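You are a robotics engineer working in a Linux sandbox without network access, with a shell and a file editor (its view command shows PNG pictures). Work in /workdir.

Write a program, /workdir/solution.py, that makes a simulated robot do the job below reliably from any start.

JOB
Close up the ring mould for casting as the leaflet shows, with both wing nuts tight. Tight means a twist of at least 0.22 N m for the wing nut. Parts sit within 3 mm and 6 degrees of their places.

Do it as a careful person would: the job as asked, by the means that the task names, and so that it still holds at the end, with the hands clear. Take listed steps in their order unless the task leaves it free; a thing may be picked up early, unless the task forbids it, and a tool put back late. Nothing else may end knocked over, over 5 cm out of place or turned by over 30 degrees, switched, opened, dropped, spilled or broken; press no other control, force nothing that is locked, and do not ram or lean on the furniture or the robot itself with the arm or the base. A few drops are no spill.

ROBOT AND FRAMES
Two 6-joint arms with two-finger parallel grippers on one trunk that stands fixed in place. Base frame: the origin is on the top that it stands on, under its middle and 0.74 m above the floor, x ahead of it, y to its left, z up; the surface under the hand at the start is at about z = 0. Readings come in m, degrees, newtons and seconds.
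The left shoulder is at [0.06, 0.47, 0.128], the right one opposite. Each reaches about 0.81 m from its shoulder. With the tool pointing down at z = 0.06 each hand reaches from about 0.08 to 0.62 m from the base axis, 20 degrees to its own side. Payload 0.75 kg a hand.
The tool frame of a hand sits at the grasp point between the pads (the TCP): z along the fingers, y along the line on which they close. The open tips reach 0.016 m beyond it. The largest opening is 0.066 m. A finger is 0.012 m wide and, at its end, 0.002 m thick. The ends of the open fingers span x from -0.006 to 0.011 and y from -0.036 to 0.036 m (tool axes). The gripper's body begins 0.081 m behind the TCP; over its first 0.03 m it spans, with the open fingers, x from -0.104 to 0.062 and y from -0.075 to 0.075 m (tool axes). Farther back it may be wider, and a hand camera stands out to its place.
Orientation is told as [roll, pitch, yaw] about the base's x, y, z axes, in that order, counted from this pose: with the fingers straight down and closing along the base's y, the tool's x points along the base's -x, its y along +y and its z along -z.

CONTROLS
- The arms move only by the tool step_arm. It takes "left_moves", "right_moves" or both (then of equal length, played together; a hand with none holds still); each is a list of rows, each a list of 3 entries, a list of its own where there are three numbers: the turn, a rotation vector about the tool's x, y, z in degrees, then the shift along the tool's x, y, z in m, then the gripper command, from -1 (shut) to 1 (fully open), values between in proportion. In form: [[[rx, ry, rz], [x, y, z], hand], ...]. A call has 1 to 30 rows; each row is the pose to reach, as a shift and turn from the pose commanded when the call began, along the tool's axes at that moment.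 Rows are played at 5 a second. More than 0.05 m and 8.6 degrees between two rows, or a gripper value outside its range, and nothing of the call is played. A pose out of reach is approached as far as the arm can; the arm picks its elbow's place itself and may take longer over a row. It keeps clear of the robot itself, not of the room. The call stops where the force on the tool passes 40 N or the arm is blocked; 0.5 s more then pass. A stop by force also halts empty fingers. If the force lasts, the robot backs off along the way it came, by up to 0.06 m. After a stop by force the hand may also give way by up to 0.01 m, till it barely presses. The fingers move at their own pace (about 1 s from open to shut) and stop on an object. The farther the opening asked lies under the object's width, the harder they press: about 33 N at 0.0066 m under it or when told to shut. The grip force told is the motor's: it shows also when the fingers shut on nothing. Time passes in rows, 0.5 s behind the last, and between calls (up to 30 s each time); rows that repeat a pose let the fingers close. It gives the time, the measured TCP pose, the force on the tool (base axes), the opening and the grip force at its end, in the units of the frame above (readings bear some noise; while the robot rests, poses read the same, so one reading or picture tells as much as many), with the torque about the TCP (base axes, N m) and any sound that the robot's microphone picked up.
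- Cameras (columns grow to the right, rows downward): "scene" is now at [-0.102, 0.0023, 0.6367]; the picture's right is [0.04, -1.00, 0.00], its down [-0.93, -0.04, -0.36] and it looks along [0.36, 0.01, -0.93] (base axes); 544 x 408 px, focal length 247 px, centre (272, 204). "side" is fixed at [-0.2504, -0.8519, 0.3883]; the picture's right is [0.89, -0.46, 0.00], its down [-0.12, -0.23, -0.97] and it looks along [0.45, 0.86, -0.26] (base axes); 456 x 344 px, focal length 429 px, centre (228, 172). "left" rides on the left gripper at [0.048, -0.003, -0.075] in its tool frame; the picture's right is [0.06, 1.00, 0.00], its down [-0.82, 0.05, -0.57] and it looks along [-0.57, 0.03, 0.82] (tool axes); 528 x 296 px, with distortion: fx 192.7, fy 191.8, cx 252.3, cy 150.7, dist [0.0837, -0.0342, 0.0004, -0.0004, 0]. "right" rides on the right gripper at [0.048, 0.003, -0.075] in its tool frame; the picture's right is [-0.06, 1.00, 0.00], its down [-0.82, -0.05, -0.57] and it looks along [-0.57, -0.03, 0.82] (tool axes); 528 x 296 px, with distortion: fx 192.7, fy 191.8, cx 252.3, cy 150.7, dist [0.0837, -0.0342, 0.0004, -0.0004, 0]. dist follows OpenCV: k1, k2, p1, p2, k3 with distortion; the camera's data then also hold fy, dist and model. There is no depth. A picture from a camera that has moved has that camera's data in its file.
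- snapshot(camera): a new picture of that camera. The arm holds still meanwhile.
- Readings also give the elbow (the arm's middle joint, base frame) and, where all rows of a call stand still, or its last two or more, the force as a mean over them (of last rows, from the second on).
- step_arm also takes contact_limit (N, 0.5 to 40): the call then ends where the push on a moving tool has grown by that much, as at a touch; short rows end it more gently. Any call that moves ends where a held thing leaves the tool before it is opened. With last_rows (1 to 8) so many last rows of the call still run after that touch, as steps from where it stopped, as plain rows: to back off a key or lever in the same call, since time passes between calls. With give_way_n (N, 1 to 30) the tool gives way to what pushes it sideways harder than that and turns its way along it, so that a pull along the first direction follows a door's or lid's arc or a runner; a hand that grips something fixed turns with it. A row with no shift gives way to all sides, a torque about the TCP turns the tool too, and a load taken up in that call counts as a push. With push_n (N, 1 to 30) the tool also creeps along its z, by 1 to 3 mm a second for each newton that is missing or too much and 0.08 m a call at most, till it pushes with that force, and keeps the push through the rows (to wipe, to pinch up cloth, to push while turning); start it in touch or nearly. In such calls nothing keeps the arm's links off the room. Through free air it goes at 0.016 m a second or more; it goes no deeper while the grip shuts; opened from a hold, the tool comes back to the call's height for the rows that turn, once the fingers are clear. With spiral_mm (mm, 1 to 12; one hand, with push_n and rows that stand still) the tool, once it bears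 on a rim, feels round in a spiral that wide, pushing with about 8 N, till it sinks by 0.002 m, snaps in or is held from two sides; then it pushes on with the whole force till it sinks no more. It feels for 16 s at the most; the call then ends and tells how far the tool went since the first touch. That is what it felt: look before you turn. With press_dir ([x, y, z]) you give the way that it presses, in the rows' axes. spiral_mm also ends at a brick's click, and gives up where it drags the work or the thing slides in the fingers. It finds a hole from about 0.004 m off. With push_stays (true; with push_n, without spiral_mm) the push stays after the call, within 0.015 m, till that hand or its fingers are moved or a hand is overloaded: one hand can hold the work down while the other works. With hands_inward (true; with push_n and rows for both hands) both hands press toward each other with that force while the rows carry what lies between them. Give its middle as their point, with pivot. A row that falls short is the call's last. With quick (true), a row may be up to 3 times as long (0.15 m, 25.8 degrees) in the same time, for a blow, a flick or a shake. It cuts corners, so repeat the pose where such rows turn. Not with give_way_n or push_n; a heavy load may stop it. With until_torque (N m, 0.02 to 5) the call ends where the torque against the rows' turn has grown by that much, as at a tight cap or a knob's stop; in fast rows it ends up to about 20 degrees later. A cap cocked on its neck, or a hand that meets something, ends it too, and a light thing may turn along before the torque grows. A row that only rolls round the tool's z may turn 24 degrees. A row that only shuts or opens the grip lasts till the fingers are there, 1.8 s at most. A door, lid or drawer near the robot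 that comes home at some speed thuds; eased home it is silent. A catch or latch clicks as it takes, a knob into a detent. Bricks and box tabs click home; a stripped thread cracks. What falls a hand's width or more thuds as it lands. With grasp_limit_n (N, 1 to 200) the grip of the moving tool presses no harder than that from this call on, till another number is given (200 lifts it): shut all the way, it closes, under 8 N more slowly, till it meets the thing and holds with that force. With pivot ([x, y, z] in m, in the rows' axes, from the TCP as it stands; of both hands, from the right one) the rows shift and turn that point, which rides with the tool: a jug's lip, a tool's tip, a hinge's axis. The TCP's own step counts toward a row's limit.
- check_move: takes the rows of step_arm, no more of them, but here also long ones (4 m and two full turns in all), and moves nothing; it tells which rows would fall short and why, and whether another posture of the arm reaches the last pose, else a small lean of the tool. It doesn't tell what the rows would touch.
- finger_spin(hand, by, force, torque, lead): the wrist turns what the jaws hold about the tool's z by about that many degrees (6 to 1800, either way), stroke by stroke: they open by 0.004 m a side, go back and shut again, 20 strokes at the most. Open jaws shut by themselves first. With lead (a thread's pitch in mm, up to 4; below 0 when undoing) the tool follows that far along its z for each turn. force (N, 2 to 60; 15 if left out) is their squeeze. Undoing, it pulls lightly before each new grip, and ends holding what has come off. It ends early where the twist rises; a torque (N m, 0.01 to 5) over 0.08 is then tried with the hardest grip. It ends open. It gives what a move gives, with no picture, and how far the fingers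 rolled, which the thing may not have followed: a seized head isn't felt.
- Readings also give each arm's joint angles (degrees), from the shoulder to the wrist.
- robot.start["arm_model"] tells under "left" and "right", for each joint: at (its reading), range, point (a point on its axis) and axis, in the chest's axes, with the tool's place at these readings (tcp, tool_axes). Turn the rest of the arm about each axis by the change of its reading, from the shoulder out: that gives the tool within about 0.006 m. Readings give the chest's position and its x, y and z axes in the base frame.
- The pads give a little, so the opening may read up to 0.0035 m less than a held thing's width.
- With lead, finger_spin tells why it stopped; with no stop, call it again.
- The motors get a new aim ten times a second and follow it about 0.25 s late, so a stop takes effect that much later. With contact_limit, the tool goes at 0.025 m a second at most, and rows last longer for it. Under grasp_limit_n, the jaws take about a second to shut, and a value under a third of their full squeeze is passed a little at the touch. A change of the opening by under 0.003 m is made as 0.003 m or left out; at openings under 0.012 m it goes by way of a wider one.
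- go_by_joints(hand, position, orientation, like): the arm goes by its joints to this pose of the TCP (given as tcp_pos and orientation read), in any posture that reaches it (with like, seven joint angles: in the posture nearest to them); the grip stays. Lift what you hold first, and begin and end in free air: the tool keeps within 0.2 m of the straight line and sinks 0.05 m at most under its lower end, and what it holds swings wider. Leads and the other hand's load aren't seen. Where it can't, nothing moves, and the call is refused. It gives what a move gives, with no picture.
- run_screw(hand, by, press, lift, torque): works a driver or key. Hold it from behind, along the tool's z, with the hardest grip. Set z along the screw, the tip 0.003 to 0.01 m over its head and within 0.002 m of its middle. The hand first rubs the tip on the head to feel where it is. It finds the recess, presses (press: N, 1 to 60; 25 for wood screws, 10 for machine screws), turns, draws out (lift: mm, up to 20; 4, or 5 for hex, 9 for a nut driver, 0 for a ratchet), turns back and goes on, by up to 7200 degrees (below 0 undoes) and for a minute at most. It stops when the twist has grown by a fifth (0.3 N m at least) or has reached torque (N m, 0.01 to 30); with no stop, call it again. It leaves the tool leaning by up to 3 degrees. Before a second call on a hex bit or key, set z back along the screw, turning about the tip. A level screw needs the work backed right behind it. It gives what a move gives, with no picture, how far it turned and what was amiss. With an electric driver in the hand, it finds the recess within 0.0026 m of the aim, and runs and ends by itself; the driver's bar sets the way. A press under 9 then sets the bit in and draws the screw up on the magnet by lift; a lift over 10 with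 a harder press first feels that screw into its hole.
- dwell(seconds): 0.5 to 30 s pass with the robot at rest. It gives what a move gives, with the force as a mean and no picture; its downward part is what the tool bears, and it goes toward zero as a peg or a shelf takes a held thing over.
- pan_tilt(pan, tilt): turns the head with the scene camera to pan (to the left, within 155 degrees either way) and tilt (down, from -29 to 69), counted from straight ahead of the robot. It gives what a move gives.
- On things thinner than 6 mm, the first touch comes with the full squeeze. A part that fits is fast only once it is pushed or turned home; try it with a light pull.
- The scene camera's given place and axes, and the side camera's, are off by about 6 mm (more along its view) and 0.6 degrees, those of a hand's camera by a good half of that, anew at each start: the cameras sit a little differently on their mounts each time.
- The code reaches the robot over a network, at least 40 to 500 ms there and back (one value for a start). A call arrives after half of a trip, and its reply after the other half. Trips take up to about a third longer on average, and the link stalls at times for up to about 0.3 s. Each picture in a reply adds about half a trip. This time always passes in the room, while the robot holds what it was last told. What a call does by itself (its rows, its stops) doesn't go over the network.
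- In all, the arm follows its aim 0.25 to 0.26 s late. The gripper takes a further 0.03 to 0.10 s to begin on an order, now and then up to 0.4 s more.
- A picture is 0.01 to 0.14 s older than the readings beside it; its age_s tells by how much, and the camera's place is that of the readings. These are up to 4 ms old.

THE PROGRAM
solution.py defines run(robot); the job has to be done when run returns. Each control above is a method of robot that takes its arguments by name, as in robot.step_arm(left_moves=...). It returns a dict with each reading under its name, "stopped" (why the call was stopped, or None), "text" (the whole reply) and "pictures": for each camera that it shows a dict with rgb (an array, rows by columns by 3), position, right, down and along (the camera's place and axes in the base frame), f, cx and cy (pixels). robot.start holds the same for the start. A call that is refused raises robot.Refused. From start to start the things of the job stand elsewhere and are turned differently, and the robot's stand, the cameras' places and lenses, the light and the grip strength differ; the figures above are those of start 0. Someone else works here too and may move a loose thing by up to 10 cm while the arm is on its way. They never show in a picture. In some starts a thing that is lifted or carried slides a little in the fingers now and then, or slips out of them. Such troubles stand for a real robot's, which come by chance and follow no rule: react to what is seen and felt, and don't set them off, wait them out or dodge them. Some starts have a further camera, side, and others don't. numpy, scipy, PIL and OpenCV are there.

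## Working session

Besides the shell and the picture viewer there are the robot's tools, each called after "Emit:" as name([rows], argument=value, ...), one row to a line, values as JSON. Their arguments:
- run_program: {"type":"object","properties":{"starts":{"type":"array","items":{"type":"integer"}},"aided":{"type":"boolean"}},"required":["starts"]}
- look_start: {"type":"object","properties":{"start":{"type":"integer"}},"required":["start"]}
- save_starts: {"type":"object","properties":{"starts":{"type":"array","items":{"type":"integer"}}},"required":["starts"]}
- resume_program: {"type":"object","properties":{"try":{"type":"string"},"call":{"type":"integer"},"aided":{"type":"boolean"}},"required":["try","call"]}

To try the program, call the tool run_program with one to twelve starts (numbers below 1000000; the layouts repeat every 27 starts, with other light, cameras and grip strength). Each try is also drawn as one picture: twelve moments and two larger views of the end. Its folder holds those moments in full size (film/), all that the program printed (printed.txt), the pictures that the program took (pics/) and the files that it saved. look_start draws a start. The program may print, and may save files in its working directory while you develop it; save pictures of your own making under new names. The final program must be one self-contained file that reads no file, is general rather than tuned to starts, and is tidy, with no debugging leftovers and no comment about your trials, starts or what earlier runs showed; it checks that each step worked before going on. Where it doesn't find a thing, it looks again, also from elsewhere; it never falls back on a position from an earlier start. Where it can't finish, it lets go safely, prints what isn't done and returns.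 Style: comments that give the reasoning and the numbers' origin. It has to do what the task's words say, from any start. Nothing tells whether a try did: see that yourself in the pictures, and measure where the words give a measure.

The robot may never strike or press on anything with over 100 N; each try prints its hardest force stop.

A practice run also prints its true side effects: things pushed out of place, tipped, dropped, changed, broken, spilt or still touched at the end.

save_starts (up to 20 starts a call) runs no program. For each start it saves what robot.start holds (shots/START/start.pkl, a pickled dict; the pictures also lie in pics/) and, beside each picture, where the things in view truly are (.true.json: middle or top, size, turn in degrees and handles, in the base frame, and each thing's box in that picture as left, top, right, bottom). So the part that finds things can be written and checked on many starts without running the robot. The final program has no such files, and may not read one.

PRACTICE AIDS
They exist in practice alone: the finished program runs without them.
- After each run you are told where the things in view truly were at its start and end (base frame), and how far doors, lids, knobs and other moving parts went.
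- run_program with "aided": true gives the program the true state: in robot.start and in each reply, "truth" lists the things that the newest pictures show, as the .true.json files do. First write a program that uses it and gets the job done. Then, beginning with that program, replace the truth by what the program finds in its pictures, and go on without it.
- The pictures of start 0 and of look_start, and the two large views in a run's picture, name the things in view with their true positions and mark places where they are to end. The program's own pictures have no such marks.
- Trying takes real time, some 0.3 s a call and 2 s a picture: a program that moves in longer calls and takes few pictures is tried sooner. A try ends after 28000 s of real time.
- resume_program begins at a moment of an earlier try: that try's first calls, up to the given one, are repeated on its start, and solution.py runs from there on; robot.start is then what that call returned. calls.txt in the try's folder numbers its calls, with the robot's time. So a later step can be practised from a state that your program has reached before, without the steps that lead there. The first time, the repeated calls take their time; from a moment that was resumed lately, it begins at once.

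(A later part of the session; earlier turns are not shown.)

```bash
cd /workdir && sed -n 520,1000p solution.py
```

```text
            pixels = self.project(points)
            flat = ways[..., :2] * points[..., 2:] - points[..., :2] * ways[..., 2:]
            direction = np.round(np.arctan2(flat[..., 0], -flat[..., 1]) * 8 / np.pi).astype(int) % 8
            u = np.clip(np.round(pixels[..., 0]), 0, self.width - 1).astype(int)
            v = np.clip(np.round(pixels[..., 1]), 0, self.height - 1).astype(int)
            shown = self.shows(pixels) & (points[..., 2] > 0.02)
            marks.append(((self.evidence(spread)[direction, v, u].astype(float) - par) * shown).mean(1))
        return np.concatenate(marks)

    def trace(self, frame, edges, reach):
        """Looks across each edge sample, up to `reach` pixels, for the nearest clear step in colour.

        Returns the samples' points that found one, the steps' pixels and the directions across.
        """
        points = carry(frame, edges[:, :3])
        pixels = self.project(points)
        shown = self.shows(pixels) & (points[:, 2] > 0.02)
        edges, pixels = edges[shown], pixels[shown]
        if not len(edges):
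            return np.zeros((0, 3)), np.zeros((0, 2)), np.zeros((0, 2))
        along = self.project(carry(frame, edges[:, :3] + 1e-4 * edges[:, 3:])) - pixels
        along /= norm(along, axis=1)[:, None] + 1e-12
        across = np.c_[along[:, 1], -along[:, 0]]
        steps = np.arange(-reach - 2, reach + 2.01, 0.5)
        path = pixels[:, None] + steps[None, :, None] * across[:, None]
        profile = sum(self.sample(path + k * along[:, None]) for k in (-1, 0, 1)) / 3
        slope = 2 * norm(gaussian_filter1d(profile, 1.4, axis=1, order=1, mode="nearest"), axis=2)
        middle = slope[:, 1:-1]
        is_peak = (middle >= slope[:, :-2]) & (middle > slope[:, 2:]) & (np.abs(steps[1:-1]) <= reach)
        merit = is_peak * np.sqrt(middle) * np.exp(-0.5 * (steps[1:-1] / reach) ** 2)
        rows, best = np.arange(len(edges)), merit.argmax(1) + 1
        before, top, after = slope[rows, best - 1], slope[rows, best], slope[rows, best + 1]
        offset = steps[best] + 0.25 * (before - after) / np.minimum(before - 2 * top + after, -1e-6)
        found = (merit.max(1) > 0) & (top > 4)
        return edges[found, :3], (pixels + offset[:, None] * across)[found], across[found]


def leeway(tilt, spin, side, lift):
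    """Covariance of a twist that may be off so far: about x and y, about z (degrees), along x and y, along z (mm)."""
    return np.diag(np.r_[np.radians([tilt, tilt, spin]), np.array([side, side, lift]) * MM] ** 2)


def refine(sights, start, prior, covariance, reaches=(4, 3, 2, 2)):
    """Fits a pose to the edges in one or more pictures, holding it near `prior` as firmly as `covariance` says.

    Each sight is (view, camera's pose, edge samples), the camera in the same frame as the pose.
    Returns the pose, the information that the pictures gave on it and the share of samples that agree.
    """
    frame, stiffness = start, np.linalg.inv(covariance)
    for reach in reaches:
        traced = [(view, inverse(camera), *view.trace(inverse(camera) @ frame, edges, reach))
                  for view, camera, edges in sights]

        def misses(trial):
            return np.concatenate([((view.project(carry(back @ trial, points)) - pixels) * across).sum(1)
                                   for view, back, points, pixels, across in traced])

        for _ in range(3):
            miss = misses(frame)
            slopes = np.stack([(misses(frame @ step) - miss) / 1e-5 for step in TWIST_STEPS], 1)
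            # A true edge lies within about half a pixel; Cauchy weights drop the others.
            weight = 4 / (1 + (miss / max(reach / 4, 0.4)) ** 2)
            information = slopes.T @ (slopes * weight[:, None])
            pull = slopes.T @ (weight * miss) + stiffness @ to_twist(inverse(prior) @ frame)
            frame = frame @ from_twist(-np.linalg.solve(information + stiffness, pull))
    shown = sum(view.shows(view.project(carry(inverse(camera) @ frame, edges[:, :3]))).sum()
                for view, camera, edges in sights)
    return frame, information, (np.abs(misses(frame)) < 0.7).sum() / max(shown, 12)


class Fit(NamedTuple):
    frame: np.ndarray
    information: np.ndarray
    share: float  # of the edge samples in view that lie on an edge of the picture
    mark: float  # see View.rate


def locate(view, camera, shape, prior, covariance, trials, spread=2, keep=3, hiders=()):
    """Finds a shape's pose in one picture: rates the trial poses, refines the best few and takes the best.

    `hiders` are other solids that may stand in the way, in the same frame as camera and poses.
    """
    def edges_at(frame):
        edges = shape.seen_from(carry(inverse(frame), camera[:3, 3]))
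        for solid in hiders:
            edges = edges[~solid.hides(carry(frame, edges[:, :3]), camera[:3, 3], 1.5 * MM)]
        return edges

    trials, back, fits = np.asarray(trials), inverse(camera), []
    probes = edges_at(prior)
    if len(probes) < 6:
        return Fit(prior, np.zeros((6, 6)), 0.0, -1.0)
    seen = back @ trials
    marks = view.rate(seen, probes, spread)
    pixels = view.project(probes[::5, :3] @ seen[:, :3, :3].transpose(0, 2, 1) + seen[:, None, :3, 3])
    for _ in range(min(keep, len(trials))):
        best = trials[marks.argmax()]
        # The next trial has to differ from this one by some pixels.
        marks[norm(pixels - pixels[marks.argmax()], axis=2).mean(1) < 2 * spread] = -9
        edges = edges_at(best)
        if len(edges) >= 6:
            frame, information, share = refine([(view, camera, edges)], best, prior, covariance,
                                               (2 * spread, spread + 1, 2, 2))
            fits.append(Fit(frame, information, share, view.rate([back @ frame], edges)[0]))
    return max(fits, key=lambda fit: fit.mark, default=Fit(prior, np.zeros((6, 6)), 0.0, -1.0))


def trials_near(frame, covariance, count):
    """Poses drawn round this one, as far off as the covariance of its twist allows."""
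    twists = np.random.default_rng(0).multivariate_normal(np.zeros(6), covariance, count, method="eigh")
    steps = np.tile(np.eye(4), (count, 1, 1))
    steps[:, :3, :3], steps[:, :3, 3] = Rotation.from_rotvec(twists[:, :3]).as_matrix(), twists[:, 3:]
    steps[0] = np.eye(4)
    return frame @ steps


# ---------------------------------------------------------------- the arm's build


class Chain:
    """Six joints: azimuth, upper arm and elbow in one upright plane, then a wrist whose three axes meet.

    The angles are counted from the arm stretched out along x; the elbow is up and the wrist bends down.
    """

    AXES = np.array([Z, Y, Y, X, Y, X])
    TOOL = turn(Y, 90)  # from the last link, which points along its x, to the tool, which points along its z

    def __init__(self, model, chest):
        real = [0, 1, 3, 4, 5, 6]  # the model's third joint doesn't turn
        points = np.array(model["point"])[real] + chest
        tool = pose(np.add(model["tcp"], chest), squared_up(np.transpose(model["tool_axes"])))
        self.shoulder = points[1]
        self.upper, self.fore, self.hand = norm(np.diff([*points[[1, 2, 4]], tool[:3, 3]], axis=0), axis=1)
        angles = self.solve(tool)
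        axes = [link[:3, :3] @ axis for link, axis in zip(self.links(angles), self.AXES)]
        sense = np.sign((axes * np.array(model["axis"])[real]).sum(1))
        travel = np.radians(np.array(model["range"])[real] - np.array(model["at"])[real, None])
        self.low, self.high = np.sort(angles[:, None] + sense[:, None] * travel, axis=1).T
        self.low[[2, 4]] = np.radians(12)  # a straight elbow or wrist can't steer the tool

    def links(self, angles):
        """The frames of the six links, each at its joint, and of the tool."""
        frames = [pose(self.shoulder)]
        for axis, angle, length in zip(self.AXES, angles, (0, 0, self.upper, self.fore, 0, 0)):
            frames.append(frames[-1] @ from_twist(np.r_[axis * angle, length, 0, 0]))
        return frames[1:] + [frames[-1] @ shift(self.hand) @ self.TOOL]

    def tool(self, angles):
        return self.links(angles)[-1]

    def solve(self, tools):
        """The joint angles for a tool pose, or for an array of them; out of reach, the elbow is straight."""
        x, y, z = (tools[..., :3, 3] - self.hand * tools[..., :3, 2] - self.shoulder).T
        span = np.sqrt(x * x + y * y + z * z)
        azimuth = np.arctan2(y, x)
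        elbow = np.arccos(np.clip((span ** 2 - self.upper ** 2 - self.fore ** 2) / (2 * self.upper * self.fore), -1, 1))
        upper = -np.arcsin(z / span) - np.arctan2(self.fore * np.sin(elbow), self.upper + self.fore * np.cos(elbow))
        forearm = Rotation.from_euler("ZY", np.stack([azimuth, upper + elbow], -1))
        wrist = forearm.inv() * Rotation.from_matrix(tools[..., :3, :3] @ self.TOOL[:3, :3].T)
        return np.concatenate([np.stack([azimuth, upper, elbow], -1), wrist.as_euler("XYX")], -1)

    def room(self, angles):
        """How many degrees the joint nearest to its limit has left."""
        return np.degrees(np.minimum(angles - self.low, self.high - angles).min(-1))


# ---------------------------------------------------------------- the hand and its camera

WIDEST = 66 * MM
# From the tool to its camera, as the data sheet gives it: place, the picture's right, and its view.
MOUNTS = {"left": from_twist([-0.49015, -0.46196, 1.45945, 0.048, -0.00288, -0.0751]),
          "right": from_twist([-0.46916, -0.49799, 1.57445, 0.048, 0.00288, -0.0751])}
MOUNT_LEEWAY = leeway(0.25, 0.25, 2, 5)  # the cameras sit so far off, most of it along the view

# Corners of the finger at +y in the tool's frame (mm, y counted from half the opening), triangulated
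# from the hand's pictures: its inner face from root to tip, then its back from tip to root.
FINGER = np.array([[-26.3, 6.8, -53.3], [-1.7, 0.1, 16.0], [5.8, 0.1, 16.0], [8.0, 1.1, 17.3], [20.2, 27.2, -43.4]])
KNUCKLE = np.array([[8.4, 6.5, -41.9], [19.4, 8.05, -53.7]])


def both_fingers(points, opening):
    return [(points * MM + Y * opening / 2) * [1, side, 1] for side in (1, -1)]


def finger_edges(opening):
    edges = []
    for (root, near, far, tip, back), knuckle in zip(both_fingers(FINGER, opening), both_fingers(KNUCKLE, opening)):
        edges += [line(far, near, 4, 0.25), line(near, root, 30, 0.04), line(tip, tip + 0.9 * (back - tip), 24, 0.04),
                  line(*knuckle, 8, 0.1)]
    return np.vstack(edges)


def finger_mask(view, mount, opening):
    """The pixels of a hand's picture that its own fingers cover."""
    mask = np.zeros((view.height, view.width), np.uint8)
    for corners, side in zip(both_fingers(FINGER, opening), (1, -1)):
        outline = view.project(carry(inverse(mount), corners))
        far = outline[-1] + (600 * side, -40)  # the finger's carriage fills the picture's lower corner
        cv2.fillPoly(mask, [np.round([*outline, far, (far[0], 900), (outline[0, 0], 900)]).astype(np.int32)], 1)
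    return cv2.dilate(mask, np.ones((5, 5))).astype(np.float32)


def fit_mount(view, side):
    """Where the camera truly sits, from its picture of the wide open fingers: pose, covariance and the fit's share."""
    edges, mount = finger_edges(WIDEST), MOUNTS[side]
    # The tool is fitted in the frame of the camera, so that the camera's leeway has to be carried over.
    across = adjoint(mount)
    covariance = across @ MOUNT_LEEWAY @ across.T
    trials = trials_near(inverse(mount), 2.5 * covariance, 3000)
    fit = locate(view, np.eye(4), Shape([], [edges]), inverse(mount), covariance, trials)
    back = adjoint(fit.frame)
    return inverse(fit.frame), back @ np.linalg.inv(fit.information / 4 + np.linalg.inv(covariance)) @ back.T, fit.share


# ---------------------------------------------------------------- one arm

SIGHTING_NOISE = leeway(0.12, 0.12, 0.25, 0.25)  # what is left between a calibrated arm and its pictures


class Arm:
    """An arm that learns where it truly is from its pictures of the mould.

    Its poses are true poses in the frame in which the mould was first seen. Its `angles` are those
    that the motors read. Its `flaws` are what lies between the two: an offset for each joint, a
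    twist of the arm's foot and a twist of the camera on its mount.
    """

    def __init__(self, robot, side):
        self.robot, self.side = robot, side
        self.chain = Chain(robot.start["arm_model"][side], robot.start["chest position"])
        self.mount, mount_doubt, _ = fit_mount(View(robot.start["pictures"][side]), side)
        self.flaws = np.zeros(18)
        # The spread of the joints' zeros as calibration shows it; the foot's takes in the scene camera's error.
        self.first_doubt = block_diag(np.diag(np.radians([1.2, 0.7, 0.7, 2.5, 2.5, 2.5]) ** 2),
                                      leeway(0.35, 1.0, 6, 1.5), mount_doubt)
        self.doubt = self.first_doubt
        self.sightings = []
        self.opening = WIDEST
        self.forget_lag()
        self.note(robot.start)
        # Rows count from the commanded pose, which the robot doesn't tell. While `adrift`, it is only guessed.
        self.aim, self.adrift = self.aim_for(self.angles), True

    # ---- where it is

    def note(self, reply):
        self.reply = reply
        roll, pitch, yaw = self.reads("orientation")
        self.angles = self.chain.solve(hand_pose(self.reads("tcp_pos"), yaw, pitch, roll))

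    def reads(self, name):
        return np.array(self.reply[f"{self.side}_{name}"])

    @property
    def width(self):
        return float(self.reads("grip_width"))

    def foot(self):
        return pose(self.chain.shoulder) @ from_twist(self.flaws[6:12])

    def links(self, angles):
        base = self.foot() @ pose(-self.chain.shoulder)
        return [base @ link for link in self.chain.links(angles + self.flaws[:6])]

    @property
    def tool(self):
        return self.links(self.angles)[-1]

    @property
    def lens(self):
        """From the tool to the camera."""
        return self.mount @ from_twist(self.flaws[12:])

    def solve(self, tools):
        return self.chain.solve(pose(self.chain.shoulder) @ inverse(self.foot()) @ tools) - self.flaws[:6]

    def slopes(self, angles, frame):
        """How the camera's twist, told in this frame, follows from the flaws."""
        *links, tool = self.links(angles)
        back = inverse(frame)
        joints = [adjoint(back @ link)[:, :3] @ axis for link, axis in zip(links, Chain.AXES)]
        return np.c_[np.transpose(joints), adjoint(back @ self.foot()), adjoint(back @ tool @ self.lens)]

    def doubt_at(self, view, frame):
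        """How far from its place a thing may seem to be in this picture, as the covariance of its twist."""
        slopes = self.slopes(view.angles, frame)
        return slopes @ self.doubt @ slopes.T + SIGHTING_NOISE

    def look(self):
        view = View(self.robot.snapshot(camera=self.side)["pictures"][self.side])
        view.angles = self.chain.solve(view.camera @ inverse(MOUNTS[self.side]))
        view.camera = self.links(view.angles)[-1] @ self.lens
        view.blind = finger_mask(view, self.lens, self.width)
        return view

    def learn(self, view, mould, fit):
        """Takes in that the mould, which is at `mould`, seemed to be at `fit`, and corrects the view's camera."""
        noise = np.linalg.inv(fit.information / 4 + 1e-3 * np.eye(6)) + SIGHTING_NOISE
        self.sightings.append((view.angles, inverse(view.camera) @ fit.frame, np.linalg.inv(noise)))
        for _ in range(3):
            information = np.linalg.inv(self.first_doubt)
            pull = information @ self.flaws
            for angles, seen, weight in self.sightings:
                miss = to_twist(inverse(mould) @ self.links(angles)[-1] @ self.lens @ seen)
                slopes = self.slopes(angles, mould)
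                information += slopes.T @ weight @ slopes
                pull += slopes.T @ weight @ miss
            self.doubt = np.linalg.inv(information)
            self.flaws -= self.doubt @ pull
        view.camera = self.links(view.angles)[-1] @ self.lens

    # ---- how it moves

    def trail(self, angles, sense):
        """By how much the joints rest beyond their command after turning in this sense (-1 to 1).

        Measured on slow ramps: the shoulder's sag and friction grow with the reach.
        """
        reach = self.chain.upper * np.cos(angles[1]) + self.chain.fore * np.cos(angles[1] + angles[2])
        sag = np.radians([0, 2.4 * reach, 0.4, 0, 0, 0]) + self.lag[:, 0]
        friction = np.radians([0.15, 0.22 + 1.1 * reach, 0.3, 0.15, 0.15, 0.2]) + self.lag[:, 1]
        return sag - friction * sense

    def aim_for(self, angles, sense=0):
        """The commanded pose that leaves the joints at these angles after turning in this sense."""
        return self.chain.tool(angles - self.trail(angles, sense))

    def way(self, start, end, stride, by_joints=False):
        """Joint angles from start to end. The TCP goes evenly round the shoulder, out and up; or the joints do."""
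        ends = np.array([self.chain.tool(start)[:3, 3], self.chain.tool(end)[:3, 3]]) - self.chain.shoulder
        count = int(max(norm(ends[1] - ends[0]), 0.28 * np.abs(end - start).max()) / stride) + 1
        parts = np.arange(1, count + 1)[:, None] / count
        path = start + (end - start) * parts
        if by_joints:
            return path
        tools = np.array([self.chain.tool(angles) for angles in path])
        polar = np.c_[np.hypot(*ends[:, :2].T), np.arctan2(ends[:, 1], ends[:, 0]), ends[:, 2]]
        radius, azimuth, height = (polar[0] + (polar[1] - polar[0]) * parts).T
        tools[:, :3, 3] = np.c_[radius * np.cos(azimuth), radius * np.sin(azimuth), height] + self.chain.shoulder
        return self.chain.solve(tools)

    def play(self, twists, **options):
        """One call of rows, as twists from the commanded pose. Returns why the robot stopped early, or None."""
        grip = 2 * self.opening / WIDEST - 1
        rows = [[np.degrees(twist[:3]).tolist(), twist[3:].tolist(), grip] for twist in twists]
        self.note(self.robot.step_arm(**{f"{self.side}_moves": rows}, **options))
        self.aim = self.aim @ from_twist(twists[-1])
        # The robot also shortens a row that it finds too near to itself, and counts the next call from there.
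        if self.reply["stopped"] or "out of reach" in self.reply["text"]:
            self.aim, self.adrift = self.aim_for(self.angles), True
        return self.reply["stopped"]

    def command(self, aims):
        """Leads the commanded pose through these poses, or till the robot stops."""
        fine, last = [], self.aim
        for aim in aims:
            gap = gap_between(last, aim)
            count = int(max(norm(gap[3:]) / 0.048, np.degrees(norm(gap[:3])) / 8.4)) + 1  # a row's limits
            fine += [nudged(last, gap * k / count) for k in range(1, count + 1)]
            last = aim
        # Twenty rows turn by less than half a turn, so that their rotation vectors don't wrap.
        for chunk in np.array_split(fine, (len(fine) + 19) // 20):
            if self.play([to_twist(inverse(self.aim) @ aim) for aim in chunk]):
                return self.reply["stopped"]
        return None

    def follow(self, path, rest=2, free=True, drift=0.0):
        """Moves along these joint angles, with the command ahead by what the joints will trail.

        The joints count as turning by `drift` more in each row than they do.
        """
        senses = np.tanh((np.diff([self.angles, *path], axis=0) + drift) / np.radians(0.04))
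        aims = [self.aim_for(angles, sense) for angles, sense in zip(path, senses)]
        travel = np.abs(path[-1] - self.angles)
        stopped = self.command(aims + aims[-1:] * rest)
        if free and not self.adrift:
            self.learn_lag(self.angles - path[-1], senses[-1], travel)
        return stopped

    def forget_lag(self):
        self.lag = np.zeros((6, 2))  # for each joint, how much more it sags and sticks than `trail` supposes
        self.lag_doubt = np.tile(np.diag(np.radians([0.2, 0.1]) ** 2), (6, 1, 1))

    def learn_lag(self, misses, senses, travel):
        """A Kalman filter for each joint's sag and friction; the sag is known less well after a long way."""
        for joint in np.flatnonzero((np.abs(senses) > 0.7) & (np.abs(misses) < np.radians(1))):
            doubt, slope = self.lag_doubt[joint], np.array([1, -senses[joint]])
            doubt += np.diag([np.radians(0.05) ** 2 + (0.01 * min(travel[joint], 0.3)) ** 2, np.radians(0.03) ** 2])
            gain = doubt @ slope / (slope @ doubt @ slope + np.radians(0.1) ** 2)
            self.lag[joint] += gain * misses[joint]
            doubt -= np.outer(gain, slope @ doubt)

    def move(self, tool, stride=0.03, **options):
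        return self.follow(self.way(self.angles, self.solve(tool), stride), **options)

    def sink(self, tool, free=True):
        """A small step down to this pose.

        No joint is turned back against a descent for the sake of a small error: crossing the
        shoulder's friction takes a centimetre of command and ends farther off than before.
        """
        goal = self.solve(tool)
        return self.follow([goal], 1, free, drift=goal - self.solve(shift(z=3 * MM) @ tool))

    def roll(self, degrees, pace=23, **options):
        """Turns the last joint alone, clockwise as seen from behind the hand, at `pace` degrees a row."""
        count = int(np.ceil(abs(degrees) / pace))
        angles = np.radians(degrees) * np.r_[1:count + 1, count] / count
        return self.play([np.r_[0, 0, angle, 0, 0, 0] for angle in angles], **options)

    def set_opening(self, opening):
        self.opening = opening
        self.play(np.zeros((3, 6)))
        return self.width

    def take_aim(self):
        """Makes the commanded pose known again. What the joints seemed to lag while it wasn't is of no use."""
        self.forget_lag()
        aim = self.aim_for(self.angles)
        orientation = Rotation.from_matrix(aim[:3, :3] @ FINGERS_DOWN).as_euler("xyz", degrees=True)
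        try:
            self.note(self.robot.go_by_joints(hand=self.side, position=aim[:3, 3].tolist(),
                                              orientation=orientation.tolist(),
                                              like=self.reads("joint angles").tolist()))
            self.aim, self.adrift = aim, False
        except self.robot.Refused:  # too near to the robot itself; the next way's end will do
            self.aim, self.adrift = aim, True


# ---------------------------------------------------------------- room to move

# The robot's own fixed parts, measured from the hands' pictures: the head's post, and the arms' feet.
POST = [rod(0, 0, 50, 0, 40), block(0, 0, 74, 74, 40, 53), rod(0, 0, 33, 53, 102),
        rod(0, 0, 18, 0, 450).moved(shift(-0.003, 0, 0.1) @ turn(Y, -20))]
FEET = [solid for y in (470, -470)
        for solid in (rod(60, y, 102, 0, 12), rod(60, y, 72, 0, 150), block(-60, y, 100, 104, 0, 70))]
# The robot's own guard against meeting itself keeps the hand 15 to 35 mm from the feet, and 10 mm from the post.
GUARDED = ([solid for y in (470, -470) for solid in (rod(60, y, 115, 0, 85), rod(60, y, 85, 0, 165))]
           + [Solid(solid.frame, solid.half + 8 * MM, True) for solid in POST[2:]])

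# The hand behind the fingers, in the tool's frame: rail, small camera, motor, big camera housing, wrist.
HAND_BODY = [block(-1, 0, 52, 156, -106, -62), block(42, 0, 36, 22, -92, -70), block(-8, 0, 62, 52, -140, -106),
             block(-80, 0, 70, 52, -148, -100), block(0, 0, 64, 64, -230, -140)]


def arm_solids(arm, with_hand):
    """The upper arm and the forearm as they stand now, and if asked for the hand."""
    _, shoulder, elbow, _, wrist, _, tool = arm.links(arm.angles)
    solids = [limb(shoulder[:3, 3], elbow[:3, 3], 0.05), limb(elbow[:3, 3], wrist[:3, 3], 0.05)]
    if with_hand:
        solids += [solid.moved(tool) for solid in HAND_BODY + [block(-2, 0, 50, 130, -62, 17)]]
    return solids


BODY_SKIN = skin(HAND_BODY, 0.02)


def hand_points(opening):
    """Points on the hand, in the tool's frame. Each finger is a wedge that grows from its tip to its root."""
    points = []
    for back in (0, 3, 6, 10, 14, 19, 25, 32, 40, 50, 62, 74):
        grown = min(back, 62)
        for x in np.linspace(-2 - 0.36 * grown, 7 + 0.22 * grown, 3 + grown // 20):
            points += [(x, y, 16 - back) for y in (0.1 * grown, 1.5 + 0.43 * grown)]
    return np.vstack([*both_fingers(np.array(points), opening), BODY_SKIN])


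def clearance(tools, points, solids, enough=0.03):
    """For each tool pose, how near the points that ride with it come to the solids."""
    clouds = points @ tools[:, :3, :3].transpose(0, 2, 1) + tools[:, None, :3, 3]
    low, high = clouds.min(1), clouds.max(1)
    gaps = np.full(len(tools), enough)
    for solid in solids:
        middle, reach = solid.frame[:3, 3], np.abs(solid.frame[:3, :3]) @ solid.half + enough
        near = ((low < middle + reach) & (high > middle - reach)).all(1)
        if near.any():
            gaps[near] = np.minimum(gaps[near], solid.distance(clouds[near]).min(1))
    return gaps
```

```bash
cd /workdir && sed -n 1000,1480p solution.py
```

```text
def lowest(tools, points):
    """For each tool pose, the height of the lowest point."""
    return (tools[:, 2, :3] @ points.T).min(1) + tools[:, 2, 3]


def route(arm, begin, goal, points, solids):
    """Joint angles that lead from those at the beginning through free air to the goal, or None.

    The direct way comes first; then ways that draw the hand up and toward its shoulder at either end,
    then ways that bow out in front of the head's post.
    Ways by the joints come last: they swing wider, but can't take a joint to its limit.
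    """
    def drawn_in(tool, inward, up):
        out = (tool[:3, 3] - arm.chain.shoulder) * [1, 1, 0]
        return shift(*(up * Z - out / norm(out) * min(inward, max(norm(out) - 0.25, 0)))) @ tool

    start, solids = arm.links(begin)[-1], solids + GUARDED
    ends, midway = np.array([start, goal]), arm.links((begin + arm.solve(goal)) / 2)[-1]
    # 15 mm cover what the joints trail on the way; an end that has less sets the measure.
    wanted = min(0.015, clearance(ends, points, solids).min() - 2 * MM, lowest(ends, points).min() - 2 * MM)
    detours = [(0, 0), (0, 0.025), (0.03, 0.05), (0.09, 0.03), (0, 0.12), (0.09, 0.08), (0.18, 0.08), (0.28, 0.12)]
    ways = [[drawn_in(tool, *detour) for tool, detour in zip(ends, pair) if any(detour)]
            for pair in sorted(itertools.product(detours, repeat=2), key=np.sum)]
    ways += [[drawn_in(start, 0, up), pose((ahead, 0, 0.13), midway[:3, :3]), drawn_in(goal, 0, up)]
             for up in (0.05, 0.1) for ahead in (0.18, 0.25)]
    for by_joints, stops in itertools.product((False, True), ways):
        knots = [begin, *arm.solve(np.array(stops + [goal]))]
        if arm.chain.room(np.array(knots[1:])).min() < 1:
            continue
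        path = np.vstack([arm.way(a, b, 0.012, by_joints) for a, b in zip(knots, knots[1:])])
        tools = np.array([arm.links(angles)[-1] for angles in path])
        if (arm.chain.room(path).min() > min(1, arm.chain.room(begin) - 1)
                and min(clearance(tools, points, solids).min(), lowest(tools, points).min()) > wanted):
            return np.vstack([arm.way(a, b, 0.03, by_joints) for a, b in zip(knots, knots[1:])])
    return None


def comfort(arm, tools, backs, opening, solids):
    """How good each tool pose is to work at, with the way to it from a pose farther back; -inf if it won't do."""
    points = hand_points(opening)
    # The tips may just touch the table, but not where one leads: the other would never get to the part.
    slant = np.abs(tools[:, 2, 1])
    usable = (lowest(tools, points) > (10 * slant - 0.8) * MM) & (lowest(tools, BODY_SKIN) > 8 * MM)
    room = np.minimum(arm.chain.room(arm.solve(tools)), arm.chain.room(arm.solve(backs)))
    usable &= room > 4
    marks = np.full(len(tools), -np.inf)
    if usable.any():
        tools, backs = tools[usable], backs[usable]
        stages = [tools * (1 - part) + backs * part for part in (0, 0.3, 0.65, 1)]
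        gap = np.min([clearance(stage, points, solids) for stage in stages], 0) / MM
        body_gap = np.min([clearance(stage, BODY_SKIN, solids) for stage in stages[::3]], 0) / MM
        marks[usable] = np.where((gap > 1) & (body_gap > 4), -12 / np.maximum(gap, 1) - 40 / np.maximum(body_gap, 1)
                                 - 15 / np.minimum(room[usable], 30) - 10 * slant[usable], -np.inf)
    return marks


def rolled_to(arm, tool, degrees):
    """The tool's pose, rolled about its own z till the last joint stands at this angle."""
    return tool @ turn(Z, degrees - np.degrees(arm.solve(tool)[5]))


# ---------------------------------------------------------------- finding things on the mat

AREA = np.array([[-0.1, -0.58], [0.62, 0.6]])  # the part of the table in front of the robot


def cover(view, solids, grow):
    """The pixels that these solids cover when they are grown by so much."""
    mask = np.zeros((view.height, view.width), np.uint8)
    for solid in solids:
        grown = Solid(inverse(view.camera) @ solid.frame, solid.half + grow, solid.is_round)
        points = skin([grown], max(grown.half.min() / 2, grown.half.max() / 8))
        pixels = view.project(points[points[:, 2] > 0.02])
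        if len(pixels):
            cv2.fillConvexPoly(mask, cv2.convexHull(np.round(pixels).astype(np.int32)), 1)
    return mask > 0


class Colours:
    """A picture sorted into green mat and bare things, these into dark, light and warm (brass, wood).

    `fine` is the distance at which its camera shows the parts well enough to tell them apart.
    """

    def __init__(self, view, hiders, fine=0.25):
        self.view, self.hiders, self.fine = view, hiders, fine
        self.hidden = cover(view, hiders, 4 * MM) | (view.blind > 0.5)
        red, green, blue = cv2.GaussianBlur(view.rgb, (0, 0), 0.6).transpose(2, 0, 1)
        greenness = (green - red) / (green + red + 10)  # about 0.2 on the mat, in shadow too, and 0 on metal
        is_mat = cv2.erode(((greenness > 0.12) & (green > 50) & ~self.hidden).astype(np.uint8), np.ones((3, 3))) > 0
        mat, bright = (np.median(greenness[is_mat]), np.median(green[is_mat])) if is_mat.sum() > 500 else (0.2, 130)
        light = np.clip((red / bright - 0.68) / 0.15, 0, 1)  # black steel has 0.6 at most, bright steel 0.9 at least
        warm = np.clip(((red - blue) / (red + blue + 10) - 0.14) / 0.08, 0, 1)
        # Brass that mirrors the mat is a dark olive.
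        self.bare = np.clip(1.6 - 2.2 * greenness / mat, 0, 1) * (1 - warm * (1 - light))
        glare = np.clip((red - 235) / 15, 0, 1)  # it takes the colour out of brass
        self.tones = {"dark": self.bare * (1 - light), "light": self.bare * light * (1 - warm),
                      "warm": self.bare * light * np.maximum(warm, glare), "any": self.bare}
        # What stands on the table is seen against the mat, not against wall or floor.
        table = np.zeros(is_mat.shape, np.uint8)
        if is_mat.any():
            cv2.fillConvexPoly(table, cv2.convexHull(cv2.findNonZero(is_mat.astype(np.uint8))), 1)
        self.hidden |= table == 0
        self.hidden[[0, -1]] = self.hidden[:, [0, -1]] = True

    def likeness(self, tone, face, surround, spots):
        """For each spot, how well the face has this tone and its surround the mat's, and the face's share in view."""
        frames = inverse(self.view.camera) @ spots
        places = []
        for points in (face, surround):
            pixels = self.view.project(points @ frames[:, :3, :3].transpose(0, 2, 1) + frames[:, None, :3, 3])
            pixels = np.clip(np.round(pixels), 0, [self.view.width - 1, self.view.height - 1]).astype(int)
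            places.append((pixels[..., 1], pixels[..., 0]))
        (inner, outer), image = places, self.tones[tone]
        share = 1 - self.hidden[inner].mean(1)
        # A known neighbour may stand in the surround, but not one of the same tone: the face might be its rim.
        amiss = np.where(self.hidden[outer], image[outer], self.bare[outer]).mean(1)
        return (image[inner] * ~self.hidden[inner]).mean(1) / np.maximum(share, 0.3) - 1.3 * amiss, share

    def judge(self, thing, others=()):
        """The thing as it fits this picture best near its place, and the weight of this picture's word on it."""
        rest, spot, eye = thing.rest, thing.spot, self.view.camera[:3, 3]
        distance = norm(thing.middle - eye)
        if distance > 1.7 * self.fine or not self.view.shows(self.view.pixels(carry(spot, rest.face))).any():
            return thing, 0.0
        face, surround = carry(spot, rest.face), carry(spot, rest.surround)
        behind = eye + (surround - eye) * (eye[2] / (eye[2] - surround[:, 2:]))
        free, clear = np.ones(len(face), bool), np.ones(len(surround), bool)
        for solid in solids_of(others):
            free &= ~solid.hides(face, eye, 2 * MM)
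        for solid in solids_of([thing, *others]):
            clear &= ~solid.hides(behind, eye, 0.3 * MM)
        if free.mean() < 0.6 or clear.mean() < 0.2:
            return thing, 0.0
        # Right under the hand, bright steel mirrors the dark hand; but from so near, the shape tells enough.
        tone = "any" if thing.kind.tone == "light" and distance < 0.17 else thing.kind.tone
        probes = tone, rest.face[free], rest.surround[clear]
        share = self.likeness(*probes, spot[None])[1][0] * free.mean()
        for scale in (1.2, 0.5):
            trials = trials_near(spot, leeway(0, 4 * scale * (len(rest.yaws) > 1), scale * rest.step / MM, 0), 100)
            marks, shares = self.likeness(*probes, trials)
            best = np.argsort(-marks - 0.5 * shares)[:4]
            spot = nudged(spot, np.mean([gap_between(spot, trial) for trial in trials[best]], 0))
        weight = min((self.fine / distance) ** 3, 3) * np.clip((min(share, shares[best[0]]) - 0.6) / 0.35, 0, 1) ** 2
        # The edges tell the rests apart, which may be much alike in colour.
        frame = spot @ rest.frame
        edges = rest.shape.seen_from(carry(inverse(frame), eye))
        sharpness = self.view.rate([inverse(self.view.camera) @ frame], edges, 1)[0]
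        return Thing(thing.kind, frame, rest, max(marks[best[0]], 0) * (0.85 + 0.6 * sharpness)), weight

    def sees(self, points):
        """Whether the camera has a clear and near view of each point."""
        eye = self.view.camera[:3, 3]
        seen = self.view.shows(self.view.pixels(points)) & (norm(points - eye, axis=1) < 1.4 * self.fine)
        for solid in self.hiders:
            seen[seen] = ~solid.hides(points[seen], eye)
        return seen

    def guesses(self, kind):
        """Things of this kind that the picture seems to show."""
        pixels = np.argwhere((self.tones[kind.tone] > 0.5) & ~self.hidden)[:, ::-1]
        for rest in kind.rests:
            seeds = self.view.on_level(pixels, rest.face[0, 2])
            seeds = seeds[((seeds[:, :2] > AREA[0]) & (seeds[:, :2] < AREA[1])).all(1)
                          & (norm(seeds - self.view.camera[:3, 3], axis=1) < 1.5 * self.fine)]
            seeds = np.unique(np.round(seeds[:, :2] / rest.step), axis=0) * rest.step
            spots = np.tile([turn(Z, yaw) @ shift(*-rest.face[0, :2]) for yaw in rest.yaws], (len(seeds), 1, 1))
            spots[:, :2, 3] += np.repeat(seeds, len(rest.yaws), 0)
            for probes, least in ((6, 0.0), (20, 0.1), (90, 0.2)):  # a few probes rule out most poses
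                marks, shares = self.likeness(kind.tone, rest.face[:probes], rest.surround[:probes], spots)
                likely = (marks > least) & (shares > 0.65)
                spots, marks = spots[likely], (marks + 0.5 * shares)[likely]
            for _ in range(kind.count + 3):
                if not len(spots):
                    break
                best = spots[marks.argmax()]
                thing, weight = self.judge(Thing(kind, best @ rest.frame, rest))
                if weight > 0.05 and thing.mark > 0.5:
                    yield thing
                apart = norm(spots[:, :2, 3] - best[:2, 3], axis=1) > rest.size / 3
                spots, marks = spots[apart], marks[apart]


def weighed(thing, pictures, others, mark, weight):
    """The thing as all the pictures have it, counting in an earlier opinion of this mark and weight."""
    others = [other for other in others if not other.overlaps(thing)]
    seen = [(Thing(thing.kind, thing.frame, thing.rest, mark), weight)]
    seen += [colours.judge(thing, others) for colours in pictures]
    marks, weights = np.transpose([(one.mark, weight) for one, weight in seen])
    step = np.average([gap_between(thing.spot, one.spot) for one, _ in seen], 0, (weights * marks) ** 2 + 1e-9)
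    return Thing(thing.kind, nudged(thing.spot, step) @ thing.rest.frame, thing.rest, np.average(marks, 0, weights))


def distinct(guesses):
    """The guesses that are worth keeping: of those that are much the same, the best."""
    kept = []
    for thing in sorted(guesses, key=lambda thing: -thing.mark):
        if thing.mark > 0.4 and not any(thing.is_much_like(other, 5 * MM) for other in kept):
            kept.append(thing)
    return kept


def best_of(things, wanted):
    """The surest things that can all be there, up to the wanted number of each kind."""
    chosen = []
    # Standing upright is the more likely, and a corner of a large thing may pass for a small one.
    for thing in sorted(things, key=lambda t: -t.mark - 0.04 * (t.rest is t.kind.rests[0]) - (t.rest.size > 0.1)):
        if (thing.mark > 0.58 and sum(other.kind is thing.kind for other in chosen) < wanted[thing.kind]
                and not any(thing.overlaps(other) for other in chosen)):
            chosen.append(thing)
    return chosen


def close_fit(view, thing, covariance, hiders=()):
    """The thing's pose from its edges; the covariance is that of the twist of its spot on the table."""
    shape, trials = thing.rest.shape.moved(thing.rest.frame), trials_near(thing.spot, covariance, 600)
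    fit = locate(view, view.camera, shape, thing.spot, covariance, trials, hiders=hiders)
    return fit._replace(frame=fit.frame @ thing.rest.frame)


def outlines(kind, rest, spots, pictures):
    """Things at these spots, rated by their edges alone in all the pictures: the best of each 4 cm square."""
    middles = spots + Thing(kind, rest.frame, rest).middle
    seen, bare = np.array([colours.sees(middles) for colours in pictures]), np.zeros(len(spots))
    for colours, shown in zip(pictures, seen):
        u, v = np.round(colours.view.pixels(middles[shown])).astype(int).T
        bare[shown] += cv2.dilate(colours.bare, np.ones((5, 5)))[v, u]
    # A spot that shows as plain mat has nothing on it.
    likely = np.flatnonzero((seen.sum(0) > 1) & (bare > 0.6 * seen.sum(0)))
    squares = np.round(spots[likely] / 0.04)
    for square in np.unique(squares, axis=0):
        here, things = likely[(squares == square).all(1)], []
        for yaw in rest.yaws:
            frames, marks = np.tile(turn(Z, yaw) @ rest.frame, (len(here), 1, 1)), np.zeros(len(here))
            frames[:, :3, 3] += spots[here]
            for colours, shown in zip(pictures, seen[:, here]):
                if shown.any():
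                    camera = colours.view.camera
                    edges = rest.shape.seen_from(carry(inverse(frames[len(here) // 2]), camera[:3, 3]))
                    marks[shown] += colours.view.rate(inverse(camera) @ frames[shown], edges, 2)
            marks /= seen[:, here].sum(0) + 1  # what few pictures show counts less
            things.append(Thing(kind, frames[marks.argmax()], rest, marks.max()))
        yield max(things, key=lambda thing: thing.mark)


def propped(kind, place, pictures):
    """Fits of a large part near this place that need not lie level, since it may have come down on something."""
    rest, span = kind.rests[0], around(0.21, 0.015)
    frames = np.array([shift(place[0] + x, place[1] + y, z) @ turn(Z, yaw)
                       for x, y, z, yaw in lattice(span, span, (0.01, 0.04), range(0, 180, 10))])
    marks = np.zeros(len(frames))
    for colours in pictures:
        tone = np.multiply(*colours.likeness(kind.tone, rest.face[:30], rest.surround[:30], frames))
        if (likely := tone > 0.05).any():
            seen = inverse(colours.view.camera) @ frames[likely]
            marks[likely] += tone[likely] / 2 + colours.view.rate(seen, kind.shape.edges[::2], 6)

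    def sights(frame):
        return [(view, view.camera, kind.shape.seen_from(carry(inverse(frame), view.camera[:3, 3]))) for view in views]

    for _ in range(5):
        frame = frames[marks.argmax()]
        # The next start has to differ from this one by 4 cm, or by as much at 10 cm from its middle.
        marks[norm((frames - frame)[:, :3, [0, 3]] * [0.1, 1], axis=(1, 2)) < 0.04] = -np.inf
        if views := [colours.view for colours in pictures if colours.sees(frame[None, :3, 3])[0]]:
            for scale, spread in ((1, 6), (0.5, 4), (0.25, 2)):
                trials = trials_near(frame, scale ** 2 * leeway(8, 6, 12, 15), 3000)
                frame = trials[np.argmax(sum(view.rate(inverse(camera) @ trials, edges, spread)
                                             for view, camera, edges in sights(frame)))]
            frame, _, share = refine(sights(frame), frame, frame, leeway(3, 3, 5, 5), (5, 4, 3, 2, 2))
            yield Thing(kind, frame, rest, share)


# ---------------------------------------------------------------- the bench


class Hitch(Exception):
    """Something didn't work as planned."""


GROUND = lattice(np.arange(-0.08, 0.5, 0.025), np.arange(-0.55, 0.58, 0.025), [0.015])  # where a part may lie
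POST_FOOT = Shape(POST, [circle(0, 0, z, 50, 40) for z in (0, 40)])
# For calibrating the left arm, and mirrored the right: the TCP from the mould (mm), yaw and pitch. Two are spare.
POSTURES = [(40, 200, 120, -90, -15), (40, 30, 130, -20, 10), (20, 0, 100, 70, 0), (0, 50, 80, -90, 0),
            (0, 100, 110, -45, 0), (30, -20, 100, 20, -10)]
SURE = 0.7  # the mark of a part that needs no second look


def shown_ground(view, camera, hiders):
    """How well (0 to 0.9) the view's lens would show a part at each place of GROUND from this pose."""
    points = carry(inverse(camera), GROUND)
    worth = np.clip((0.42 - norm(points, axis=1)) / 0.14, 0, 0.9) * (points[:, 2] > 0.05)
    for step in (X, Y, -X, -Y):
        worth *= view.shows(view.project(points + 0.018 * step))
    shown = np.flatnonzero(worth)
    for solid in hiders:
        worth[shown[solid.hides(GROUND[shown], camera[:3, 3], 5 * MM)]] = 0
    return worth


def near(place, reach):
    """For each place of GROUND a weight that falls off with the distance from this place."""
    return np.exp(-0.5 * (norm(GROUND[:, :2] - place[:2], axis=1) / reach) ** 2)


class Bench:
    """What is known of the table, and the moves and looks that keep it known. One arm works at a time."""

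    def __init__(self, robot):
        self.robot = robot
        self.arms = [Arm(robot, side) for side in ("right", "left")]
        self.mould = None
        self.others, self.loose, self.fitted = [], [], []
        self.held, self.carrier = None, None  # a thing whose pose is in the frame of a tool, and that tool's arm
        self.pictures, self.guesses, self.earlier = [], [], []
        self.vantages = []
        self.last_place = np.zeros(3)  # where to look first for something that is missing
        self.lost = 0  # how many parts the last survey left unaccounted for

    # ---- moving

    def fixtures(self):
        lower_half = [] if self.mould is None else LOWER_HALF.moved(self.mould).solids
        return POST + FEET + lower_half + solids_of(self.others + self.fitted)

    def obstacles(self, but=None):
        return self.fixtures() + solids_of([thing for thing in self.loose if thing is not but])

    def outline(self, arm):
        """Points on the arm's hand and on what it holds, in the tool's frame."""
        points = hand_points(max(arm.opening, arm.width))
        if self.held and arm is self.carrier:
            points = np.vstack([points, carry(self.held.frame, self.held.kind.skin)])
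        return points

    def travel(self, arm, goal):
        path = route(arm, arm.angles, goal, self.outline(arm), self.obstacles())
        if path is None:
            raise Hitch(f"the {arm.side} arm has no free way")
        if arm.follow(path):
            arm.take_aim()
            raise Hitch(f"the {arm.side} arm was stopped on its way")
        if arm.adrift or norm(arm.tool[:3, 3] - goal[:3, 3]) > 6 * MM:
            arm.take_aim()
            arm.move(goal)

    def park(self, arm):
        goal = hand_pose(arm.chain.shoulder * [1, 1, 0] + [0.2, 0, 0.25])
        if norm(arm.tool[:3, 3] - goal[:3, 3]) > 0.03:
            self.travel(arm, goal)

    def go(self, arm, goal):
        for other in self.arms:
            if other is not arm:
                self.park(other)
        self.travel(arm, goal)

    # ---- getting ready

    def get_ready(self):
        for arm in self.arms:
            # Nothing is known of the table yet, so the hand is drawn toward its shoulder before it swings.
            arm.take_aim()
            foot = arm.chain.shoulder * [1, 1, 0]
            out = arm.tool[:3, 3] * [1, 1, 0] - foot
            yaw = np.degrees(np.arctan2(out[1], out[0]))
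            arm.move(hand_pose(foot + 0.22 * out / norm(out) + 0.25 * Z, yaw), rest=0)
            self.park(arm)
        if not any(self.overview(pan) for pan in (0, 20, -20)):
            raise Hitch("the mould's lower half wasn't found")
        self.last_place = self.mould[:3, 3]
        for arm in self.arms:
            self.calibrate(arm)

    def overview(self, pan):
        """Finds the lower half and the other large things in a picture from the head."""
        self.robot.pan_tilt(pan=pan, tilt=69)
        view = View(self.robot.snapshot(camera="scene")["pictures"]["scene"])
        # The camera's given pose is off by a centimetre on the table; the foot of its own post shows by how much.
        trials = [shift(x, y) for x, y in lattice(around(0.03, 0.002), around(0.03, 0.002))]
        post = locate(view, view.camera, POST_FOOT, np.eye(4), leeway(0.01, 0.01, 10, 0.1), trials, spread=1)
        if post.share > 0.45:
            view.camera = inverse(post.frame) @ view.camera
        # The lower half is bolted down square to the robot, where both arms reach it.
        ahead = shift(0.18, 0, MOULD_TOP)
        trials = [shift(x, y) @ ahead @ turn(Z, yaw) for x, y, yaw in lattice(*[around(0.1, 0.004)] * 2, around(3, 3))]
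        fit = locate(view, view.camera, LOWER_HALF, ahead, leeway(0.01, 2, 50, 0.1), trials, spread=1)
        if fit.share < 0.4:
            return False
        self.mould, self.others = fit.frame, []
        colours = Colours(view, self.fixtures() + [s for arm in self.arms for s in arm_solids(arm, True)], fine=1.0)
        wanted = {kind: kind.count for kind in OTHERS + [UPPER_HALF]}
        things = best_of([thing for kind in wanted for thing in colours.guesses(kind)], wanted)
        for thing in things:
            thing.frame = close_fit(view, thing, leeway(0.01, 3, 8, 0.1)).frame
        self.others = [thing for thing in things if thing.kind in OTHERS]
        self.loose = self.earlier = [thing for thing in things if thing.kind in PARTS]
        return True

    def calibrate(self, arm):
        """Lets the arm see the mould from postures that tell its joints' errors apart."""
        side, views = np.sign(arm.chain.shoulder[1]), []
        for x, y, z, yaw, pitch in POSTURES:
            if len(arm.sightings) < 4:
                self.go(arm, hand_pose(self.mould[:3, 3] + np.array([x, y * side, z]) * MM, yaw * side, pitch))
                views.append(self.sight_mould(arm))
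        if len(arm.sightings) < 3:
            raise Hitch(f"the {arm.side} hand's camera doesn't make out the mould")
        for view in views:
            view.camera = arm.links(view.angles)[-1] @ arm.lens
            self.take_in(arm, view)
        tools = np.array([hand_pose((x, y, 0.17), yaw)
                          for x, y, yaw in lattice(np.arange(0, 0.37, 0.06), around(0.54, 0.06), range(0, 360, 45))])
        solids = self.fixtures()
        usable = comfort(arm, tools, tools, WIDEST, solids + GUARDED) > -2.6
        usable &= norm(tools[:, :2, 3] - arm.chain.shoulder[:2], axis=1) > 0.18
        self.vantages += [(arm, tool, shown_ground(views[0], tool @ arm.lens, solids)) for tool in tools[usable]]

    # ---- looking

    def sight_mould(self, arm):
        """Takes a picture, and corrects the arm's idea of its place by where the mould shows in it."""
        view = arm.look()
        halves = sum((thing.kind.shape for thing in self.fitted if thing.kind is UPPER_HALF), LOWER_HALF)
        hiders = solids_of([thing for thing in self.fitted if thing.kind is not UPPER_HALF])
        if self.held:
            hiders += [solid.moved(arm.tool) for solid in self.held.solids]
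        doubt, is_new = arm.doubt_at(view, self.mould), len(arm.sightings) < 2
        trials = trials_near(self.mould, 2 * doubt, 5000 if is_new else 500)
        fit = locate(view, view.camera, halves, self.mould, doubt, trials, spread=3 if is_new else 2, hiders=hiders)
        if fit.share > 0.5:
            arm.learn(view, self.mould, fit)
        return view

    def wanted(self):
        """How many of each part ought to lie on the table."""
        return {kind: kind.count - sum(thing.kind is kind for thing in self.fitted) for kind in PARTS}

    def look_afresh(self):
        """Forgets the pictures, since things may have been moved. What they showed still counts a little."""
        self.pictures, self.guesses, self.earlier = [], [], self.loose

    def take_in(self, arm, view):
        """Brings the list of loose parts up to date with a hand's picture."""
        robot = [solid for other in self.arms for solid in arm_solids(other, other is not arm)]
        colours, wanted = Colours(view, self.fixtures() + robot), self.wanted()
        self.pictures.append(colours)
        fresh = [thing for kind in PARTS if wanted[kind] for thing in colours.guesses(kind)]
        self.guesses = distinct(weighed(thing, self.pictures, self.loose, 0.3, 0.25) for thing in self.guesses + fresh)
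        known = [weighed(thing, self.pictures, self.loose, thing.mark, 0.5) for thing in self.earlier]
        self.loose = best_of(self.guesses + known, wanted)

    def missing(self):
        return sum(self.wanted().values()) - sum(thing.mark > SURE for thing in self.loose)

    def survey(self, kind):
        """Looks over the table till the parts are accounted for. One that stays lost waits for its kind's turn."""
        need = 0.05 + near(self.last_place, 0.15)
        for colours in self.pictures:
            need *= 1 - 0.7 * shown_ground(colours.view, colours.view.camera, self.fixtures())
        for _ in range(16):
            if self.missing() <= self.lost and any(thing.kind is kind and thing.mark > SURE for thing in self.loose):
                break
            unsure = sum(near(thing.middle, 0.02) for thing in self.loose if thing.mark <= SURE)
            # A vantage near a hand counts a little more, which saves ways.
            arm, tool, worth = max(self.vantages, key=lambda v: v[2] @ (need * (1 + 10 * unsure))
                                   / (1 + norm(v[1][:3, 3] - v[0].tool[:3, 3])))
            need *= 1 - worth
            arm.opening = WIDEST
            self.go(arm, tool)
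            self.take_in(arm, arm.look())
        self.lost = self.missing()

    def strays(self, kind):
        """Where the survey's pictures show the edges of such a part, the likeliest first.

        The colours tell a part from the mat only. One that was dropped may lie on the mould, or be
        seen against the robot's post or the floor.
        """
        solids = self.fixtures() + solids_of([thing for thing in self.loose if thing.mark > SURE])
```

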